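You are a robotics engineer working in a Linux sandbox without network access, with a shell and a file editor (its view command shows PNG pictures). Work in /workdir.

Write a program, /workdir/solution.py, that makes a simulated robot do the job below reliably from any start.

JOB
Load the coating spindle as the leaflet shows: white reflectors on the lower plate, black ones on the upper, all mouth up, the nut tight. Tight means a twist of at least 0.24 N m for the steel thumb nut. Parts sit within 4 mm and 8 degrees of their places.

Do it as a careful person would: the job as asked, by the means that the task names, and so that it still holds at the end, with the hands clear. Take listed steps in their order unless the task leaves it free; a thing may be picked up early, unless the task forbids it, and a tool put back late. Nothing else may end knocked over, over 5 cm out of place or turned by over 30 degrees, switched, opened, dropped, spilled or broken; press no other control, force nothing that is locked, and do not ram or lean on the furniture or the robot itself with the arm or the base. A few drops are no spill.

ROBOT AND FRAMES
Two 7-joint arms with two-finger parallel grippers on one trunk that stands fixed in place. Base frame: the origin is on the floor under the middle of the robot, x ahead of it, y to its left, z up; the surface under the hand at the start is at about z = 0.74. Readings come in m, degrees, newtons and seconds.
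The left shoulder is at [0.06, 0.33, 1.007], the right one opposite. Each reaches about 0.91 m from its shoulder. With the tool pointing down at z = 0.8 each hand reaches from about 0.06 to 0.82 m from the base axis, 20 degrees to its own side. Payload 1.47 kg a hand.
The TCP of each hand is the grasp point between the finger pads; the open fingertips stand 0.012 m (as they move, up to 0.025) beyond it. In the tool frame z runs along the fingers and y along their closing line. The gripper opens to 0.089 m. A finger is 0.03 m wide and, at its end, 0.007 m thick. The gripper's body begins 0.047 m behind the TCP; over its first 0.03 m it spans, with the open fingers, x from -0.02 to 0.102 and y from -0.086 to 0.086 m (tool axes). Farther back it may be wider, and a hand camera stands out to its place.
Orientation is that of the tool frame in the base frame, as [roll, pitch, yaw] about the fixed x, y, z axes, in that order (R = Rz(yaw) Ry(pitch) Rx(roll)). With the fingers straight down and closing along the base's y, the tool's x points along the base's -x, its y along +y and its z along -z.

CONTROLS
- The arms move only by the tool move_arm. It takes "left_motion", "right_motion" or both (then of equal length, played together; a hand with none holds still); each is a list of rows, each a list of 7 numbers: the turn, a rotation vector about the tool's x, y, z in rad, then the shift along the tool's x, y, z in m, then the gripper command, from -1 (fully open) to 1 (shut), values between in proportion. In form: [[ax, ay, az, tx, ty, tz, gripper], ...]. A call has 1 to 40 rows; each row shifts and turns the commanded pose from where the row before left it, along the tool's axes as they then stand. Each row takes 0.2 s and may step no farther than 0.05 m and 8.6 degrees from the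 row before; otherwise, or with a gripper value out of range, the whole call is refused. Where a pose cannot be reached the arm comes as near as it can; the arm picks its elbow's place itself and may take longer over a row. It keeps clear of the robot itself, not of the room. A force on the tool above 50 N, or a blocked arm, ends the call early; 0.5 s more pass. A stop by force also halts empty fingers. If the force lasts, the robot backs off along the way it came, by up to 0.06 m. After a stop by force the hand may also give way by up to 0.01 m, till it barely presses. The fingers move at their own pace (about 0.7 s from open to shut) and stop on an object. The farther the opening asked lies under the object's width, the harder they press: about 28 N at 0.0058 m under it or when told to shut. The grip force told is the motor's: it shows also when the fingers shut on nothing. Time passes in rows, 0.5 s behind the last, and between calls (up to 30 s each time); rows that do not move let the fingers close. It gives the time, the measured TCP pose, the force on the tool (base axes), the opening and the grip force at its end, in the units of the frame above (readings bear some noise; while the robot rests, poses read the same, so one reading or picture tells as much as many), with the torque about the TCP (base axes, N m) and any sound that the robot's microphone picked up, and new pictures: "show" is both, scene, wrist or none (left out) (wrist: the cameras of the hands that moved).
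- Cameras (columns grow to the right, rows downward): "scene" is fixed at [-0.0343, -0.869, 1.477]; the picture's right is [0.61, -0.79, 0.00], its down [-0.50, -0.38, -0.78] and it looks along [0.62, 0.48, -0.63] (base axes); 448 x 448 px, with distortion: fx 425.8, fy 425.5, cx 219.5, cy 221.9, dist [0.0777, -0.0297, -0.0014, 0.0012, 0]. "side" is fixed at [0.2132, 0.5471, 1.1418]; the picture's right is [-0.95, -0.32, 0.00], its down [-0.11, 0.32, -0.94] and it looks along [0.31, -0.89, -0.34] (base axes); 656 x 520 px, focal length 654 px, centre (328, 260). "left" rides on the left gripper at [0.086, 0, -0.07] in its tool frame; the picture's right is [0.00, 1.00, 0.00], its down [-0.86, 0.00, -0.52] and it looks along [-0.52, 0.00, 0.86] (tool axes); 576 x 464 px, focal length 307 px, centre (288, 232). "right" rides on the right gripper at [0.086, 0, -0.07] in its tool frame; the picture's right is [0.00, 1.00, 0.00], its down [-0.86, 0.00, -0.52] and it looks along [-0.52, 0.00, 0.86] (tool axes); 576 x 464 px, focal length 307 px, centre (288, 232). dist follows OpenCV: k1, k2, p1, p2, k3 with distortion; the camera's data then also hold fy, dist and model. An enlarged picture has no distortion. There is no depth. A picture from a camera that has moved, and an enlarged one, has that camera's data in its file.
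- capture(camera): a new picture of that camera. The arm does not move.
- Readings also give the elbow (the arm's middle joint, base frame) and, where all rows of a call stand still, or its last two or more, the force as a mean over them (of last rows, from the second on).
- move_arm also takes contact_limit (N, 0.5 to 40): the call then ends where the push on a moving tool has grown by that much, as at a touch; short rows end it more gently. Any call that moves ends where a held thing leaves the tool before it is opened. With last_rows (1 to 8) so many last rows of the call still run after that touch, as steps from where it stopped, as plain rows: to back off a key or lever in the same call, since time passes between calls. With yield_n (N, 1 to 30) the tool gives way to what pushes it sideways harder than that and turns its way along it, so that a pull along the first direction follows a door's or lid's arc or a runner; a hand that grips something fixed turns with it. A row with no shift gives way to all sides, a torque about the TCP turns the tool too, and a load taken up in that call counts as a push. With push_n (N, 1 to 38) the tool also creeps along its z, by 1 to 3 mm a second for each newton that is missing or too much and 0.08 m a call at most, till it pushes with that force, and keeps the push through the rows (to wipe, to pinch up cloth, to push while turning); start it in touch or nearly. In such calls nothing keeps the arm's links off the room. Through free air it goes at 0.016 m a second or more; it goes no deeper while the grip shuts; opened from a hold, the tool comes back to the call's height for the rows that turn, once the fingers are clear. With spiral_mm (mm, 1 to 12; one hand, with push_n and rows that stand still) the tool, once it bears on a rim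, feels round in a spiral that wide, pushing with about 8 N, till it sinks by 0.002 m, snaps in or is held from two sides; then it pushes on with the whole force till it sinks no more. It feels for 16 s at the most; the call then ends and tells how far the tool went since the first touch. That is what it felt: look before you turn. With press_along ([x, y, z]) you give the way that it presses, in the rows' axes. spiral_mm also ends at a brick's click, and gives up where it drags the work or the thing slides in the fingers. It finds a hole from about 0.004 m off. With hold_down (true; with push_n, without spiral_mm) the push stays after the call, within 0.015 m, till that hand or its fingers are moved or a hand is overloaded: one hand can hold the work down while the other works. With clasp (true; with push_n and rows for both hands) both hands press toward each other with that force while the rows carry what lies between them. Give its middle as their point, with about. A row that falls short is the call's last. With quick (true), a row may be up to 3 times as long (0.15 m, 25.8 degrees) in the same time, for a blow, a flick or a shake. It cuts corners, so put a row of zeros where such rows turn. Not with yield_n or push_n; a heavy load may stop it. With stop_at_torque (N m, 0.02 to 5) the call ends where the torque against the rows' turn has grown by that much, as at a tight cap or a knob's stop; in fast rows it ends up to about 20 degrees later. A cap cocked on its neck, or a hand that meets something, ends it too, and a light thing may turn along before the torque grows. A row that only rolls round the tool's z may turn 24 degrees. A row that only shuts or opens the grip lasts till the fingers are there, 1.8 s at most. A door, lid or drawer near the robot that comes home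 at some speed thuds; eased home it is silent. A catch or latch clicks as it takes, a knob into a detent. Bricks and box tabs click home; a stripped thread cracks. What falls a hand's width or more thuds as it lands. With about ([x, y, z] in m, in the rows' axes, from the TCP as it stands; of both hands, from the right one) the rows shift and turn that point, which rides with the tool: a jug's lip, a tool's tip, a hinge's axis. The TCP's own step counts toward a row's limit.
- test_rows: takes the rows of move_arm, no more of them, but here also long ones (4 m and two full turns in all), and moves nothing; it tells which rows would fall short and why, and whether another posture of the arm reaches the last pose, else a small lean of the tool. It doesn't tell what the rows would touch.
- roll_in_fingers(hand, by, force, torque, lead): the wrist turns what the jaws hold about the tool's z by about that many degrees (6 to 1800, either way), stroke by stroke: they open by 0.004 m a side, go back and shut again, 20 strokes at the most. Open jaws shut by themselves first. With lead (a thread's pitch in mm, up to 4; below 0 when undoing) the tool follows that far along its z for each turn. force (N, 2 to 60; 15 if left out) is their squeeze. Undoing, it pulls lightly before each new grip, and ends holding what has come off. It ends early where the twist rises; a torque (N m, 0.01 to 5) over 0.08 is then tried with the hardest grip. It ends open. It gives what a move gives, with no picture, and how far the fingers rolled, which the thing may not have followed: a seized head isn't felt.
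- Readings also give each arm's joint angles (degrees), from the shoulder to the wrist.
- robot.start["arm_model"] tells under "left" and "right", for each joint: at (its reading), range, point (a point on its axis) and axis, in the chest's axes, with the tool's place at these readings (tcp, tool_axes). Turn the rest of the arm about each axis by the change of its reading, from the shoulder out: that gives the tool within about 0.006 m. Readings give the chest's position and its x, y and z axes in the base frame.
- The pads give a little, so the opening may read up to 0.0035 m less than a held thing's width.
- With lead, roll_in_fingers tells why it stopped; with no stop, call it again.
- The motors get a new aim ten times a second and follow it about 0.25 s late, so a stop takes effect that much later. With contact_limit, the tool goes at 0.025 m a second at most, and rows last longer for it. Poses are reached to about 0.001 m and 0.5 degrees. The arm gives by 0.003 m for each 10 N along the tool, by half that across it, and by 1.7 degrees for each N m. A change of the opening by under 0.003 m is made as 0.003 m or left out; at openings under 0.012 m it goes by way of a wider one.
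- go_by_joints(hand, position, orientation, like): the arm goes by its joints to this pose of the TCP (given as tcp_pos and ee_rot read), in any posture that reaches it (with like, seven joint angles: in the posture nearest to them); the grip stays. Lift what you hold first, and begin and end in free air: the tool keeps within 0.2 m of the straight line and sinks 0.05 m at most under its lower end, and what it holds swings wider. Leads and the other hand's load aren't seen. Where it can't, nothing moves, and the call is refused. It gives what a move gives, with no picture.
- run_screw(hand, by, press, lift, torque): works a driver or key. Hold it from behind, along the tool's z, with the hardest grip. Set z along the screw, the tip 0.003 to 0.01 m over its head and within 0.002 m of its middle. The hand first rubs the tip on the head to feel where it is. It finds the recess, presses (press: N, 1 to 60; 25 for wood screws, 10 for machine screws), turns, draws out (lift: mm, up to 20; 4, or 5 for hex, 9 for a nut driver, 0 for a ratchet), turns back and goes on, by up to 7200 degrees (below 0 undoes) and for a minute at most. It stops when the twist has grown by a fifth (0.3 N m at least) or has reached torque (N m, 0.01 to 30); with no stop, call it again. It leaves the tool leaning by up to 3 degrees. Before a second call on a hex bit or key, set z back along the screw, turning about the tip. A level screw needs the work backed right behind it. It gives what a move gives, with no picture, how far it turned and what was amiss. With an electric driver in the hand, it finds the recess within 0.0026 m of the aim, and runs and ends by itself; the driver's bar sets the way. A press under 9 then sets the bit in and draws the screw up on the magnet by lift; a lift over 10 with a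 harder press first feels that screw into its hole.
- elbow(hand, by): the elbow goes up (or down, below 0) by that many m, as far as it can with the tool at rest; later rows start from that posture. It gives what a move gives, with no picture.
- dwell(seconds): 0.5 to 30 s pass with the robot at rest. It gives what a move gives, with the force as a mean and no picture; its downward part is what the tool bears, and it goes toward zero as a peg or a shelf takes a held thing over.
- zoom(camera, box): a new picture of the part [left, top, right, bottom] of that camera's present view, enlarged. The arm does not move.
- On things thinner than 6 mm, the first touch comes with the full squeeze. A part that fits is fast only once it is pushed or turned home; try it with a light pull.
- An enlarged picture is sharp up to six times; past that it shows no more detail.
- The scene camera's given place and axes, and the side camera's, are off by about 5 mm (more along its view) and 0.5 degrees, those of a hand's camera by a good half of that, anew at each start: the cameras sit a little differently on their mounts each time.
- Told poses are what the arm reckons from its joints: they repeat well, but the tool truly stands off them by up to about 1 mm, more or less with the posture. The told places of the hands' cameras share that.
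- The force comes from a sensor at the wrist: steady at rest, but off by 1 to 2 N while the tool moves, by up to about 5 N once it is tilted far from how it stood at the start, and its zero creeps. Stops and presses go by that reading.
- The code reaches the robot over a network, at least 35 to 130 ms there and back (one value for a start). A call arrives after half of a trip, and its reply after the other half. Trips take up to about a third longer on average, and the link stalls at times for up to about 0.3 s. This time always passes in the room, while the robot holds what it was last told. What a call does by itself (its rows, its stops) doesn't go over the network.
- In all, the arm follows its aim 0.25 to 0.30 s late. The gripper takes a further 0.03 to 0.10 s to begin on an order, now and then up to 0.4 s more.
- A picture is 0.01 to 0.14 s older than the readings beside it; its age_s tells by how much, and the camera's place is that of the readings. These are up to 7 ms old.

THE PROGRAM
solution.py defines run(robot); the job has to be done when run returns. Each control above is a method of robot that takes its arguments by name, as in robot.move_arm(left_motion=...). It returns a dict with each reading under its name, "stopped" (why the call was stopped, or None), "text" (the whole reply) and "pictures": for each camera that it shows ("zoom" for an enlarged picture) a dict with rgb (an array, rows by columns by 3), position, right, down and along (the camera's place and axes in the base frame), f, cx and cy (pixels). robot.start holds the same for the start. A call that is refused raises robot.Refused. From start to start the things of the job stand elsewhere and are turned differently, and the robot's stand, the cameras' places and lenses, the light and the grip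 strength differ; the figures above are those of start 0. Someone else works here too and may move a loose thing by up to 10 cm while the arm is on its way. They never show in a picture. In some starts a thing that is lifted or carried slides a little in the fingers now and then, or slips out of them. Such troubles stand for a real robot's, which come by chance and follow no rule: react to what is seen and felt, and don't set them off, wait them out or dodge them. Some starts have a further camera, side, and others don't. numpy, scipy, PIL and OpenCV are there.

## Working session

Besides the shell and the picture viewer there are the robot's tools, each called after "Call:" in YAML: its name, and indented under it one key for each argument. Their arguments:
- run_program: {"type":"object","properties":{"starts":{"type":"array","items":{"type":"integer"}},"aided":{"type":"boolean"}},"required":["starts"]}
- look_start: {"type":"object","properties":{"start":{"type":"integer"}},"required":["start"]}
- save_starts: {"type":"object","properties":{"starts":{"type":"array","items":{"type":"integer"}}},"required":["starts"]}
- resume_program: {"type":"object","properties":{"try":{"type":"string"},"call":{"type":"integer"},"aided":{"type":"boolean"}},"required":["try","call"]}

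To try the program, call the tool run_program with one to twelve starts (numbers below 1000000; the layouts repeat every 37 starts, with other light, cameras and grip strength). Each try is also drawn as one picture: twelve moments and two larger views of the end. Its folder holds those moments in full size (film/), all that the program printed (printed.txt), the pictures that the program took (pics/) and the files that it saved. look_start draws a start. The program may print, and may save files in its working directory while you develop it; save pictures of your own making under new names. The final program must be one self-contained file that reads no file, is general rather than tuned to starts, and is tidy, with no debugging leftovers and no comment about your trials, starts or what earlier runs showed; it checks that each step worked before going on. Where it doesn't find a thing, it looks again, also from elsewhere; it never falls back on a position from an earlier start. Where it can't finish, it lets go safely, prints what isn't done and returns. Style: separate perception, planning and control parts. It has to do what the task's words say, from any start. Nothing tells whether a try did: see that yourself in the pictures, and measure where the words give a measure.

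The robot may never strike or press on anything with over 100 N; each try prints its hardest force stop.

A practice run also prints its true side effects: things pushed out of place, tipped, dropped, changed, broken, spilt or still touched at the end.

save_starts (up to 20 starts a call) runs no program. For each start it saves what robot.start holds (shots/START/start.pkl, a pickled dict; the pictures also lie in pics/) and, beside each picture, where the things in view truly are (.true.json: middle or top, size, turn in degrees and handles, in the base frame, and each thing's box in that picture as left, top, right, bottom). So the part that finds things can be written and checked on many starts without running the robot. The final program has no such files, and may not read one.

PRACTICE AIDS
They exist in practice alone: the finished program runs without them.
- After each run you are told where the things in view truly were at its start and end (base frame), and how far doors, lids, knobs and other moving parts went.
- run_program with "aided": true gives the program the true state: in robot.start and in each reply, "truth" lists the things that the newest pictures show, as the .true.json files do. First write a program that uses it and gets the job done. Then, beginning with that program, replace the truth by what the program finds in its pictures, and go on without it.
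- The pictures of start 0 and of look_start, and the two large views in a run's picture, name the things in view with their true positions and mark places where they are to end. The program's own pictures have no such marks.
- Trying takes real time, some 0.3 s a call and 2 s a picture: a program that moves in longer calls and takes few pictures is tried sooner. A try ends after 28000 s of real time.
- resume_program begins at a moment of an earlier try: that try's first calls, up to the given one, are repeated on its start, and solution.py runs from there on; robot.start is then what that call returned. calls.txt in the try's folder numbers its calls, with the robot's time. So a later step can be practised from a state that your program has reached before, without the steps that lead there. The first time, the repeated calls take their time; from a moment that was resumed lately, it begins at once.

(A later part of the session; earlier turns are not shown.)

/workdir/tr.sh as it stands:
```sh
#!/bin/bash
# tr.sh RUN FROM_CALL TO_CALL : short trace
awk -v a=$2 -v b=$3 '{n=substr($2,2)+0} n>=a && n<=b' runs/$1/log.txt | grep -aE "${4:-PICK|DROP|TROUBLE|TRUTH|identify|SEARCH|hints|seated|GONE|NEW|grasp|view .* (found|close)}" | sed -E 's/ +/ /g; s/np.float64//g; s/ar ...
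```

Call:
run_program:
  starts: [230,226,211,207,209,221,220,130]
  aided: true

```text
start 230: the program ran to its end; ended at 709 s after 417 calls; force stops 0; side effects: none; picture: runs/034_start230/film.png
truly, at the start (base frame, m): tier plate middle [0.663, -0.221, 0.753], turned -104.0 degrees; brass spacer middle [0.428, -0.505, 0.751], turned 55.0 degrees; white raw reflector middle [0.404, -0.306, 0.756], turned 51.0 degrees; white raw reflector middle [0.354, -0.081, 0.756], turned -83.0 degrees; white raw reflector middle [0.44, -0.002, 0.756], turned -53.0 degrees; white raw reflector middle [0.545, -0.069, 0.756], turned -10.0 degrees; tier plate middle [0.692, -0.582, 0.753], turned -86.0 degrees; brass spacer middle [0.482, -0.362, 0.751], turned -32.0 degrees; black raw reflector middle [0.493, -0.481, 0.756], turned -96.0 degrees; black raw reflector middle [0.433, -0.64, 0.756], turned 73.0 degrees; black raw reflector middle [0.558, -0.594, 0.756], turned 103.0 degrees; black raw reflector middle [0.736, -0.419, 0.756], turned 62.0 degrees; shield disc middle [0.77, 0.017, 0.747], turned -150.0 degrees; lot ring middle [0.621, -0.077, 0.745], turned -162.0 degrees; steel thumb nut middle [0.493, -0.149, 0.747], turned 173.0 degrees; coating spindle middle [0.61, -0.39, 0.815], turned -90.0 degrees
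truly, at the end (base frame, m): tier plate middle [0.61, -0.389, 0.769], turned -90.0 degrees; white raw reflector middle [0.649, -0.35, 0.785], turned 60.0 degrees; white raw reflector middle [0.571, -0.35, 0.785], turned -137.0 degrees; white raw reflector middle [0.571, -0.429, 0.785], turned -79.0 degrees; white raw reflector middle [0.65, -0.429, 0.785], turned -56.0 degrees; tier plate middle [0.61, -0.39, 0.818], turned -89.0 degrees; brass spacer middle [0.61, -0.389, 0.794], turned -61.0 degrees; black raw reflector middle [0.651, -0.428, 0.834], turned -90.0 degrees; black raw reflector middle [0.572, -0.43, 0.834], turned 108.0 degrees; black raw reflector middle [0.571, -0.351, 0.834], turned 134.0 degrees; black raw reflector middle [0.649, -0.35, 0.834], turned 93.0 degrees; shield disc middle [0.611, -0.39, 0.861], turned 164.0 degrees; lot ring middle [0.61, -0.39, 0.873], turned 167.0 degrees; steel thumb nut middle [0.61, -0.39, 0.885], turned 122.0 degrees; coating spindle middle [0.61, -0.39, 0.815], turned -90.0 degrees; folded blue shorts middle [0.544, 0.469, 0.764], turned -89.0 degrees
Setback: the fingers missed the brass spacer.
Setback: the brass spacer has left the fingers.
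The nut withstands a twist of 0.41 N m.
The spindle is loaded and the nut is tight.

start 226: the program ran to its end; ended at 592 s after 337 calls; force stops 0; side effects: none; picture: runs/034_start226/film.png
truly, at the start (base frame, m): tier plate middle [0.688, -0.211, 0.753], turned -92.0 degrees; brass spacer middle [0.492, -0.427, 0.751], turned -139.0 degrees; white raw reflector middle [0.731, -0.394, 0.756], turned 14.0 degrees; white raw reflector middle [0.561, -0.153, 0.756], turned -71.0 degrees; white raw reflector middle [0.434, -0.27, 0.756], turned 57.0 degrees; white raw reflector middle [0.557, -0.267, 0.756], turned -111.0 degrees; tier plate middle [0.695, -0.57, 0.753], turned -83.0 degrees; brass spacer middle [0.492, -0.614, 0.751], turned 102.0 degrees; black raw reflector middle [0.541, -0.691, 0.756], turned -35.0 degrees; black raw reflector middle [0.543, -0.534, 0.756], turned -64.0 degrees; black raw reflector middle [0.416, -0.448, 0.756], turned -175.0 degrees; black raw reflector middle [0.375, -0.535, 0.756], turned -106.0 degrees; shield disc middle [0.688, -0.054, 0.747], turned 171.0 degrees; lot ring middle [0.467, -0.007, 0.745], turned 109.0 degrees; steel thumb nut middle [0.398, -0.053, 0.747], turned -33.0 degrees
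truly, at the end (base frame, m): tier plate middle [0.61, -0.39, 0.818], turned -90.0 degrees; brass spacer middle [0.61, -0.39, 0.794], turned 146.0 degrees; white raw reflector middle [0.649, -0.351, 0.785], turned 35.0 degrees; white raw reflector middle [0.571, -0.43, 0.785], turned -76.0 degrees; white raw reflector middle [0.57, -0.352, 0.785], turned 31.0 degrees; white raw reflector middle [0.65, -0.429, 0.785], turned -131.0 degrees; tier plate middle [0.61, -0.39, 0.769], turned 1.0 degrees; brass spacer middle [0.61, -0.39, 0.843], turned 133.0 degrees; black raw reflector middle [0.571, -0.43, 0.834], turned -5.0 degrees; black raw reflector middle [0.65, -0.351, 0.834], turned -63.0 degrees; black raw reflector middle [0.65, -0.43, 0.834], turned -165.0 degrees; black raw reflector middle [0.571, -0.351, 0.834], turned -73.0 degrees; shield disc middle [0.611, -0.39, 0.861], turned 141.0 degrees; lot ring middle [0.611, -0.39, 0.873], turned 64.0 degrees; steel thumb nut middle [0.61, -0.39, 0.885], turned -103.0 degrees; coating spindle middle [0.61, -0.39, 0.815], turned -90.0 degrees
The nut withstands a twist of 0.39 N m.
The spindle is loaded and the nut is tight.

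start 211: the program ran to its end; ended at 600 s after 359 calls; force stops 0; side effects: none; picture: runs/034_start211/film.png
truly, at the start (base frame, m): tier plate middle [0.678, -0.247, 0.753], turned -95.0 degrees; brass spacer middle [0.524, -0.682, 0.751], turned 35.0 degrees; white raw reflector middle [0.73, -0.464, 0.756], turned -82.0 degrees; white raw reflector middle [0.361, -0.114, 0.756], turned 106.0 degrees; white raw reflector middle [0.541, -0.221, 0.756], turned -35.0 degrees; white raw reflector middle [0.455, -0.32, 0.756], turned 64.0 degrees; tier plate middle [0.649, -0.628, 0.753], turned -73.0 degrees; brass spacer middle [0.708, -0.369, 0.751], turned 100.0 degrees; black raw reflector middle [0.478, -0.563, 0.756], turned -29.0 degrees; black raw reflector middle [0.443, -0.662, 0.756], turned -179.0 degrees; black raw reflector middle [0.487, -0.462, 0.756], turned -37.0 degrees; black raw reflector middle [0.605, -0.797, 0.756], turned -176.0 degrees; shield disc middle [0.59, -0.029, 0.747], turned -110.0 degrees; lot ring middle [0.319, -0.284, 0.745], turned 167.0 degrees; steel thumb nut middle [0.712, -0.072, 0.747], turned -76.0 degrees; coating spindle middle [0.61, -0.44, 0.815], turned -90.0 degrees
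truly, at the end (base frame, m): tier plate middle [0.61, -0.44, 0.818], turned -90.0 degrees; brass spacer middle [0.61, -0.44, 0.843], turned 61.0 degrees; white raw reflector middle [0.65, -0.401, 0.785], turned 1.0 degrees; white raw reflector middle [0.571, -0.479, 0.785], turned 88.0 degrees; white raw reflector middle [0.571, -0.4, 0.785], turned -63.0 degrees; white raw reflector middle [0.649, -0.479, 0.785], turned 49.0 degrees; tier plate middle [0.61, -0.44, 0.769], turned -90.0 degrees; brass spacer middle [0.61, -0.44, 0.794], turned 116.0 degrees; black raw reflector middle [0.65, -0.401, 0.834], turned -3.0 degrees; black raw reflector middle [0.571, -0.4, 0.834], turned -148.0 degrees; black raw reflector middle [0.65, -0.479, 0.834], turned -82.0 degrees; black raw reflector middle [0.571, -0.479, 0.834], turned -140.0 degrees; shield disc middle [0.611, -0.44, 0.861], turned -147.0 degrees; lot ring middle [0.61, -0.44, 0.873], turned 11.0 degrees; steel thumb nut middle [0.61, -0.44, 0.885], turned -129.0 degrees; coating spindle middle [0.61, -0.44, 0.815], turned -90.0 degrees
The nut withstands a twist of 0.32 N m.
The spindle is loaded and the nut is tight.

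start 207: the program ran to its end; ended at 842 s after 477 calls; force stops 0; side effects: none; picture: runs/034_start207/film.png
truly, at the start (base frame, m): tier plate middle [0.676, -0.172, 0.753], turned 169.0 degrees; brass spacer middle [0.536, -0.412, 0.751], turned 120.0 degrees; white raw reflector middle [0.539, -0.174, 0.756], turned 80.0 degrees; white raw reflector middle [0.464, -0.26, 0.756], turned -176.0 degrees; white raw reflector middle [0.858, -0.072, 0.756], turned 167.0 degrees; white raw reflector middle [0.37, -0.133, 0.756], turned -8.0 degrees; tier plate middle [0.71, -0.633, 0.753], turned 141.0 degrees; brass spacer middle [0.782, -0.478, 0.751], turned -151.0 degrees; black raw reflector middle [0.623, -0.46, 0.756], turned -18.0 degrees; black raw reflector middle [0.469, -0.38, 0.756], turned -166.0 degrees; black raw reflector middle [0.416, -0.516, 0.756], turned -95.0 degrees; black raw reflector middle [0.536, -0.548, 0.756], turned -172.0 degrees; shield disc middle [0.571, 0.005, 0.747], turned 50.0 degrees; lot ring middle [0.471, -0.184, 0.745], turned 107.0 degrees; steel thumb nut middle [0.756, -0.341, 0.747], turned -9.0 degrees; coating spindle middle [0.66, -0.34, 0.815], turned -90.0 degrees
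truly, at the end (base frame, m): tier plate middle [0.66, -0.339, 0.769], turned -179.0 degrees; brass spacer middle [0.661, -0.34, 0.843], turned 44.0 degrees; white raw reflector middle [0.699, -0.3, 0.785], turned 68.0 degrees; white raw reflector middle [0.7, -0.378, 0.785], turned 158.0 degrees; white raw reflector middle [0.621, -0.379, 0.785], turned 177.0 degrees; white raw reflector middle [0.62, -0.3, 0.785], turned -58.0 degrees; tier plate middle [0.66, -0.34, 0.818], turned 180.0 degrees; brass spacer middle [0.66, -0.34, 0.794], turned -174.0 degrees; black raw reflector middle [0.7, -0.3, 0.834], turned 68.0 degrees; black raw reflector middle [0.7, -0.379, 0.834], turned -167.0 degrees; black raw reflector middle [0.621, -0.379, 0.834], turned -71.0 degrees; black raw reflector middle [0.621, -0.3, 0.834], turned -142.0 degrees; shield disc middle [0.661, -0.34, 0.861], turned 15.0 degrees; lot ring middle [0.661, -0.34, 0.873], turned 80.0 degrees; steel thumb nut middle [0.66, -0.34, 0.885], turned -37.0 degrees; coating spindle middle [0.66, -0.34, 0.815], turned -90.0 degrees
Setback: the fingers missed the brass spacer.
Setback: the brass spacer has left the fingers.
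The nut withstands a twist of 0.40 N m.
The spindle is loaded and the nut is tight.

start 209: the program ran to its end; ended at 1119 s after 658 calls; force stops 0; side effects: none; picture: runs/034_start209/film.png
truly, at the start (base frame, m): tier plate middle [0.695, -0.21, 0.753], turned -97.0 degrees; brass spacer middle [0.435, -0.306, 0.751], turned 147.0 degrees; white raw reflector middle [0.365, -0.172, 0.756], turned -161.0 degrees; white raw reflector middle [0.384, -0.043, 0.756], turned -120.0 degrees; white raw reflector middle [0.467, -0.389, 0.756], turned -67.0 degrees; white raw reflector middle [0.523, -0.197, 0.756], turned -172.0 degrees; tier plate middle [0.688, -0.561, 0.753], turned -87.0 degrees; brass spacer middle [0.55, -0.649, 0.751], turned 158.0 degrees; black raw reflector middle [0.483, -0.527, 0.756], turned 88.0 degrees; black raw reflector middle [0.371, -0.457, 0.756], turned 29.0 degrees; black raw reflector middle [0.563, -0.518, 0.756], turned 15.0 degrees; black raw reflector middle [0.45, -0.611, 0.756], turned 37.0 degrees; shield disc middle [0.635, -0.014, 0.747], turned -20.0 degrees; lot ring middle [0.489, -0.079, 0.745], turned 10.0 degrees; steel thumb nut middle [0.77, 0.011, 0.747], turned -179.0 degrees; coating spindle middle [0.61, -0.39, 0.815], turned -90.0 degrees
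truly, at the end (base frame, m): tier plate middle [0.61, -0.39, 0.818], turned -91.0 degrees; brass spacer middle [0.61, -0.389, 0.794], turned 158.0 degrees; white raw reflector middle [0.57, -0.351, 0.785], turned 158.0 degrees; white raw reflector middle [0.649, -0.429, 0.785], turned 124.0 degrees; white raw reflector middle [0.648, -0.35, 0.785], turned -59.0 degrees; white raw reflector middle [0.571, -0.43, 0.785], turned 51.0 degrees; tier plate middle [0.61, -0.39, 0.769], turned 0.0 degrees; brass spacer middle [0.61, -0.39, 0.843], turned -168.0 degrees; black raw reflector middle [0.649, -0.43, 0.834], turned 102.0 degrees; black raw reflector middle [0.572, -0.349, 0.834], turned 45.0 degrees; black raw reflector middle [0.651, -0.351, 0.834], turned -14.0 degrees; black raw reflector middle [0.57, -0.428, 0.834], turned 69.0 degrees; shield disc middle [0.61, -0.39, 0.861], turned -53.0 degrees; lot ring middle [0.609, -0.389, 0.873], turned 0.0 degrees; steel thumb nut middle [0.61, -0.39, 0.885], turned 94.0 degrees; coating spindle middle [0.61, -0.39, 0.815], turned -90.0 degrees
Setback: the fingers missed the brass spacer.
Setback: the white reflector has left the fingers.
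Setback: something is in the way of putting the white reflector down.
A white reflector isn't seen on its peg any more.
Setback: the part that is needed can't be taken.
The nut withstands a twist of 0.41 N m.
The spindle is loaded and the nut is tight.

start 221: the program ran to its end; ended at 713 s after 399 calls; force stops 0; side effects: none; picture: runs/034_start221/film.png
truly, at the start (base frame, m): tier plate middle [0.723, -0.135, 0.753], turned -105.0 degrees; brass spacer middle [0.553, -0.459, 0.751], turned -71.0 degrees; white raw reflector middle [0.532, -0.247, 0.756], turned 3.0 degrees; white raw reflector middle [0.431, -0.248, 0.756], turned 4.0 degrees; white raw reflector middle [0.384, -0.064, 0.756], turned 101.0 degrees; white raw reflector middle [0.541, -0.149, 0.756], turned 45.0 degrees; tier plate middle [0.744, -0.562, 0.753], turned -84.0 degrees; brass spacer middle [0.49, -0.35, 0.751], turned -87.0 degrees; black raw reflector middle [0.573, -0.551, 0.756], turned 160.0 degrees; black raw reflector middle [0.519, -0.678, 0.756], turned 117.0 degrees; black raw reflector middle [0.462, -0.541, 0.756], turned 148.0 degrees; black raw reflector middle [0.678, -0.695, 0.756], turned 144.0 degrees; shield disc middle [0.48, 0.122, 0.747], turned 11.0 degrees; lot ring middle [0.605, 0.076, 0.745], turned -168.0 degrees; steel thumb nut middle [0.572, -0.045, 0.747], turned -30.0 degrees; coating spindle middle [0.66, -0.34, 0.815], turned -90.0 degrees
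truly, at the end (base frame, m): tier plate middle [0.66, -0.34, 0.769], turned -92.0 degrees; brass spacer middle [0.66, -0.34, 0.794], turned -137.0 degrees; white raw reflector middle [0.701, -0.302, 0.785], turned 68.0 degrees; white raw reflector middle [0.622, -0.3, 0.785], turned -21.0 degrees; white raw reflector middle [0.62, -0.378, 0.785], turned -139.0 degrees; white raw reflector middle [0.699, -0.381, 0.785], turned 10.0 degrees; tier plate middle [0.66, -0.34, 0.818], turned -91.0 degrees; brass spacer middle [0.66, -0.34, 0.843], turned -57.0 degrees; black raw reflector middle [0.701, -0.302, 0.834], turned -170.0 degrees; black raw reflector middle [0.622, -0.3, 0.834], turned 156.0 degrees; black raw reflector middle [0.699, -0.381, 0.834], turned 172.0 degrees; black raw reflector middle [0.62, -0.378, 0.834], turned 169.0 degrees; shield disc middle [0.66, -0.34, 0.861], turned -34.0 degrees; lot ring middle [0.661, -0.34, 0.873], turned 157.0 degrees; steel thumb nut middle [0.66, -0.34, 0.885], turned -92.0 degrees; coating spindle middle [0.66, -0.34, 0.815], turned -90.0 degrees
Setback: the fingers missed the white reflector.
The nut withstands a twist of 0.29 N m.
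The spindle is loaded and the nut is tight.

start 220: the program ran to its end; ended at 668 s after 369 calls; force stops 0; side effects: none; picture: runs/034_start220/film.png
truly, at the start (base frame, m): tier plate middle [0.705, -0.155, 0.753], turned -97.0 degrees; brass spacer middle [0.551, -0.521, 0.751], turned 42.0 degrees; white raw reflector middle [0.523, -0.171, 0.756], turned -85.0 degrees; white raw reflector middle [0.528, -0.272, 0.756], turned -168.0 degrees; white raw reflector middle [0.488, -0.374, 0.756], turned -130.0 degrees; white raw reflector middle [0.619, 0.133, 0.756], turned 104.0 degrees; tier plate middle [0.745, -0.52, 0.753], turned -83.0 degrees; brass spacer middle [0.777, -0.311, 0.751], turned 120.0 degrees; black raw reflector middle [0.386, -0.303, 0.756], turned -142.0 degrees; black raw reflector middle [0.438, -0.505, 0.756], turned -42.0 degrees; black raw reflector middle [0.612, -0.451, 0.756], turned 70.0 degrees; black raw reflector middle [0.556, -0.631, 0.756], turned -126.0 degrees; shield disc middle [0.428, -0.033, 0.747], turned -68.0 degrees; lot ring middle [0.738, 0.026, 0.745], turned 107.0 degrees; steel thumb nut middle [0.878, -0.052, 0.747], turned -109.0 degrees
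truly, at the end (base frame, m): tier plate middle [0.66, -0.34, 0.818], turned -92.0 degrees; brass spacer middle [0.661, -0.339, 0.794], turned -16.0 degrees; white raw reflector middle [0.621, -0.301, 0.785], turned -120.0 degrees; white raw reflector middle [0.699, -0.301, 0.785], turned -156.0 degrees; white raw reflector middle [0.699, -0.38, 0.785], turned -140.0 degrees; white raw reflector middle [0.621, -0.38, 0.785], turned 59.0 degrees; tier plate middle [0.66, -0.34, 0.769], turned 0.0 degrees; brass spacer middle [0.661, -0.34, 0.843], turned 120.0 degrees; black raw reflector middle [0.623, -0.299, 0.834], turned -142.0 degrees; black raw reflector middle [0.698, -0.381, 0.834], turned -21.0 degrees; black raw reflector middle [0.701, -0.302, 0.834], turned 166.0 degrees; black raw reflector middle [0.62, -0.377, 0.834], turned -101.0 degrees; shield disc middle [0.661, -0.34, 0.861], turned -108.0 degrees; lot ring middle [0.66, -0.34, 0.873], turned 76.0 degrees; steel thumb nut middle [0.66, -0.34, 0.885], turned -142.0 degrees; coating spindle middle [0.66, -0.34, 0.815], turned -90.0 degrees
The nut withstands a twist of 0.41 N m.
The spindle is loaded and the nut is tight.

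start 130: the program ran to its end; ended at 1246 s after 627 calls; force stops 0; side effects: none; picture: runs/034_start130/film.png
truly, at the start (base frame, m): tier plate middle [0.695, -0.21, 0.753], turned -97.0 degrees; brass spacer middle [0.547, -0.558, 0.751], turned -146.0 degrees; white raw reflector middle [0.481, -0.065, 0.756], turned 69.0 degrees; white raw reflector middle [0.412, -0.163, 0.756], turned -32.0 degrees; white raw reflector middle [0.555, -0.178, 0.756], turned 77.0 degrees; white raw reflector middle [0.351, -0.402, 0.756], turned -104.0 degrees; tier plate middle [0.692, -0.586, 0.753], turned -82.0 degrees; brass spacer middle [0.419, -0.615, 0.751], turned 47.0 degrees; black raw reflector middle [0.455, -0.368, 0.756], turned -126.0 degrees; black raw reflector middle [0.456, -0.546, 0.756], turned -101.0 degrees; black raw reflector middle [0.734, -0.375, 0.756], turned 40.0 degrees; black raw reflector middle [0.483, -0.619, 0.756], turned -177.0 degrees; shield disc middle [0.735, 0.023, 0.747], turned 120.0 degrees; lot ring middle [0.603, 0.016, 0.745], turned 39.0 degrees; steel thumb nut middle [0.488, -0.272, 0.747], turned 73.0 degrees; coating spindle middle [0.61, -0.39, 0.815], turned -90.0 degrees
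truly, at the end (base frame, m): tier plate middle [0.61, -0.39, 0.769], turned -90.0 degrees; brass spacer middle [0.61, -0.39, 0.794], turned -134.0 degrees; white raw reflector middle [0.649, -0.429, 0.785], turned 34.0 degrees; white raw reflector middle [0.489, -0.704, 0.769], turned 124.0 degrees; white raw reflector middle [0.649, -0.349, 0.785], turned 82.0 degrees; white raw reflector middle [0.57, -0.429, 0.785], turned -69.0 degrees; tier plate middle [0.528, -0.737, 0.753], turned -46.0 degrees; brass spacer middle [0.419, -0.615, 0.751], turned 47.0 degrees; black raw reflector middle [0.455, -0.368, 0.756], turned -126.0 degrees; black raw reflector middle [0.456, -0.546, 0.756], turned -101.0 degrees; black raw reflector middle [0.734, -0.375, 0.756], turned 40.0 degrees; black raw reflector middle [0.483, -0.619, 0.756], turned -177.0 degrees; shield disc middle [0.735, 0.023, 0.747], turned 120.0 degrees; lot ring middle [0.603, 0.016, 0.745], turned 39.0 degrees; steel thumb nut middle [0.488, -0.272, 0.747], turned 73.0 degrees; coating spindle middle [0.61, -0.39, 0.815], turned -90.0 degrees
Setback: the tier plate has left the fingers.
A white reflector isn't seen on its peg any more.
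A white reflector isn't seen on its peg any more.
Setback: the fingers missed the white reflector.
Not done: load a white reflector, load a tier plate, load a brass spacer, load a black reflector, load a black reflector, load a black reflector, load a black reflector, load a shield disc, load a lot ring, load a thumb nut, tighten the nut
```

```bash
cd /workdir; rm -rf src_v6; cp -r src src_v6; n=$(grep -a "TROUBLE the tier plate has left" runs/034_start130/log.txt | head -1 | sed -E 's/.*#([0-9]+).*/\1/'); ./tr.sh 034_start130 $((n-4)) 700 "PICK|TROUBLE|TRUTH|identify|SEARCH|GONE|NEW|grasp|SURPLUS|TEXT" | cut -c1-150 | head -70
```

```text
 227.0 #163 grasp tier plate w 25.60 19.50 [-0.2, 0.7, -0.3]
 228.4 #164 TRUTH tier plate [ 692. -586. 807.] yaw -82.00 tilt 0 
 229.9 #165 TEXT ['stopped (right hand): the held thing left the tool; the commanded pose is now the measured one']
 229.9 #165 TRUTH white r. [ 571. -371. 789.] yaw 27.00 tilt 62 
 229.9 #165 TRUTH white r. [ 652. -439. 787.] yaw -80.00 tilt 34 
 229.9 #165 TRUTH tier plate [ 672. -517. 772.] yaw -81.00 tilt 23 
 230.8 #166 TRUTH white r. [ 566. -371. 787.] yaw 30.00 tilt 61 
 230.8 #166 TRUTH white r. [ 666. -495. 769.] yaw 89.00 tilt 180 
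 230.8 #166 TRUTH tier plate [ 679. -545. 754.] yaw -81.00 tilt 0 
 230.8 #166 TROUBLE the tier plate has left the fingers
 241.2 #173 TROUBLE off peg white r.
 241.2 #173 TROUBLE off peg white r.
 241.2 #173 SEARCH ['tier plate', 'white r.']
 258.9 #181 NEW tier plate [ 679.11 -545.96 740. ] 0.52 []
 279.1 #191 identify [ 649.85 -350.19 803. ] ('white r.', ([ 566.2 , -371.15, 786.73]), 61, -86, (0.42))
 300.9 #197 identify [ 778.57 -367.66 740. ] None
 327.2 #210 TRUTH folded blue shorts [544. 468. 764.] yaw -89.00 tilt 0 
 347.6 #221 identify [ 649.85 -350.19 803. ] ('white r.', ([ 566.18, -371.17, 786.28]), 61, -86, (0.42))
 371.8 #227 identify [ 506.07 -647.66 740. ] None
 383.9 #233 identify [ 666.07 -463.91 740. ] ('white r.', ([ 665.46, -495.72, 770.02]), 179, -23, (0.54))
 394.5 #239 identify [ 678.55 -545.76 753.5 ] ('tier plate', ([ 678.78, -545.71, 752.89]), 0, 45, (0.54))
 394.5 #239 PICK white r. [ 565.23 -356.8 778.24] lean 60.81 [-70.29 -7.75 21.89] [15. 50. 0.] loads False 1.24
 405.1 #244 grasp white r. w 51.20 18.80 [-0.4, 0.4, 0.3]
 406.9 #245 TRUTH white r. [ 566. -371. 918.] yaw 30.00 tilt 61 
 408.7 #246 TRUTH white r. [ 576. -283. 856.] yaw 92.00 tilt 25 
 411.9 #247 TRUTH white r. [ 576. -211. 810.] yaw 125.00 tilt 0 
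 412.8 #248 TRUTH white r. [ 576. -211. 794.] yaw 125.00 tilt 0 
 415.0 #249 TRUTH white r. [ 577. -211. 757.] yaw 125.00 tilt 0 
 440.7 #265 identify [ 576.01 -211.48 756.5 ] ('white r.', ([ 576.42, -211.6 , 756.82]), 0, 171, (0.75))
 440.7 #265 PICK tier plate [ 679.14 -545.65 740. ] lean 0.00 [-75. -0. 0.] [-40. -0. 0.] loads False 0.50
 458.4 #272 grasp tier plate w 25.60 19.40 [-0.5, 0.2, 1.5]
 459.8 #273 TRUTH white r. [ 666. -495. 836.] yaw 89.00 tilt 180 
 459.8 #273 TRUTH tier plate [ 679. -545. 820.] yaw -81.00 tilt 0 
 462.6 #274 TRUTH white r. [ 490. -703. 822.] yaw 124.00 tilt 180 
 462.6 #274 TRUTH tier plate [ 529. -736. 807.] yaw -46.00 tilt 0 
 464.2 #275 TRUTH white r. [ 489. -703. 806.] yaw 124.00 tilt 180 
 464.2 #275 TRUTH tier plate [ 528. -737. 790.] yaw -46.00 tilt 0 
 466.7 #276 TRUTH white r. [ 489. -703. 770.] yaw 124.00 tilt 180 
 466.7 #276 TRUTH tier plate [ 528. -737. 754.] yaw -46.00 tilt 0 
 479.1 #285 PICK white r. [ 665.17 -495.6 786.51] lean 178.93 [-92.42 -39.64 1.31] [75. 60. 0.] loads False 15.40
 489.2 #290 grasp white r. w 44.80 0.00 [-0.2, 0.4, 1.0]
 491.7 #292 TROUBLE the fingers missed the white r.
 514.1 #306 identify [ 665.46 -495.72 770.02] None
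 514.1 #306 SEARCH ['white r.']
 554.7 #324 identify [ 649.85 -350.19 803. ] None
 579.9 #330 identify [ 483.57 -397.66 740. ] None
 592.6 #336 identify [ 777.32 -368.91 740. ] None
 603.0 #342 identify [ 504.82 -288.91 740. ] None
 615.8 #348 identify [ 603.57 -240.16 740. ] None
 627.6 #354 identify [ 479.82 -576.41 740. ] None
 676.5 #378 identify [ 649.85 -350.19 803. ] None
 698.6 #384 identify [ 776.07 -368.91 740. ] None
 710.3 #390 identify [ 603.57 -237.66 740. ] None
 710.3 #390 SEARCH ['white r.']
 745.9 #408 identify [ 649.85 -350.19 803. ] None
 770.6 #414 identify [ 433.57 -631.41 740. ] None
 783.1 #420 identify [ 519.82 -650.16 740. ] ('white r.', ([ 483.47, -693.11, 766.36]), 128, -61, (0.33))
 797.2 #426 identify [ 601.07 -237.66 740. ] None
 808.0 #432 identify [ 777.32 -375.16 740. ] None
 818.3 #438 identify [ 476.07 -577.66 740. ] None
 869.1 #462 identify [ 649.85 -350.19 803. ] None
 893.1 #468 identify [ 777.32 -373.91 740. ] None
 893.1 #468 PICK white r. [ 576.43 -211.38 740. ] lean 0.00 [15. -0. 0.] [-75. -0. 0.] loads True 2.09
 903.7 #474 grasp white r. w 50.90 18.90 [-0.5, -0.1, 0.1]
 907.5 #476 TRUTH white r. [ 637. -358. 928.] yaw 59.00 tilt 0 
 908.7 #477 TRUTH white r. [ 649. -420. 928.] yaw 34.00 tilt 0 
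 910.4 #478 TRUTH white r. [ 649. -420. 824.] yaw 34.00 tilt 0 
 917.0 #487 SEARCH ['white r.']
 958.8 #507 identify [ 649.85 -350.19 803. ] None
 985.6 #513 identify [ 503.57 -291.41 740. ] None
```

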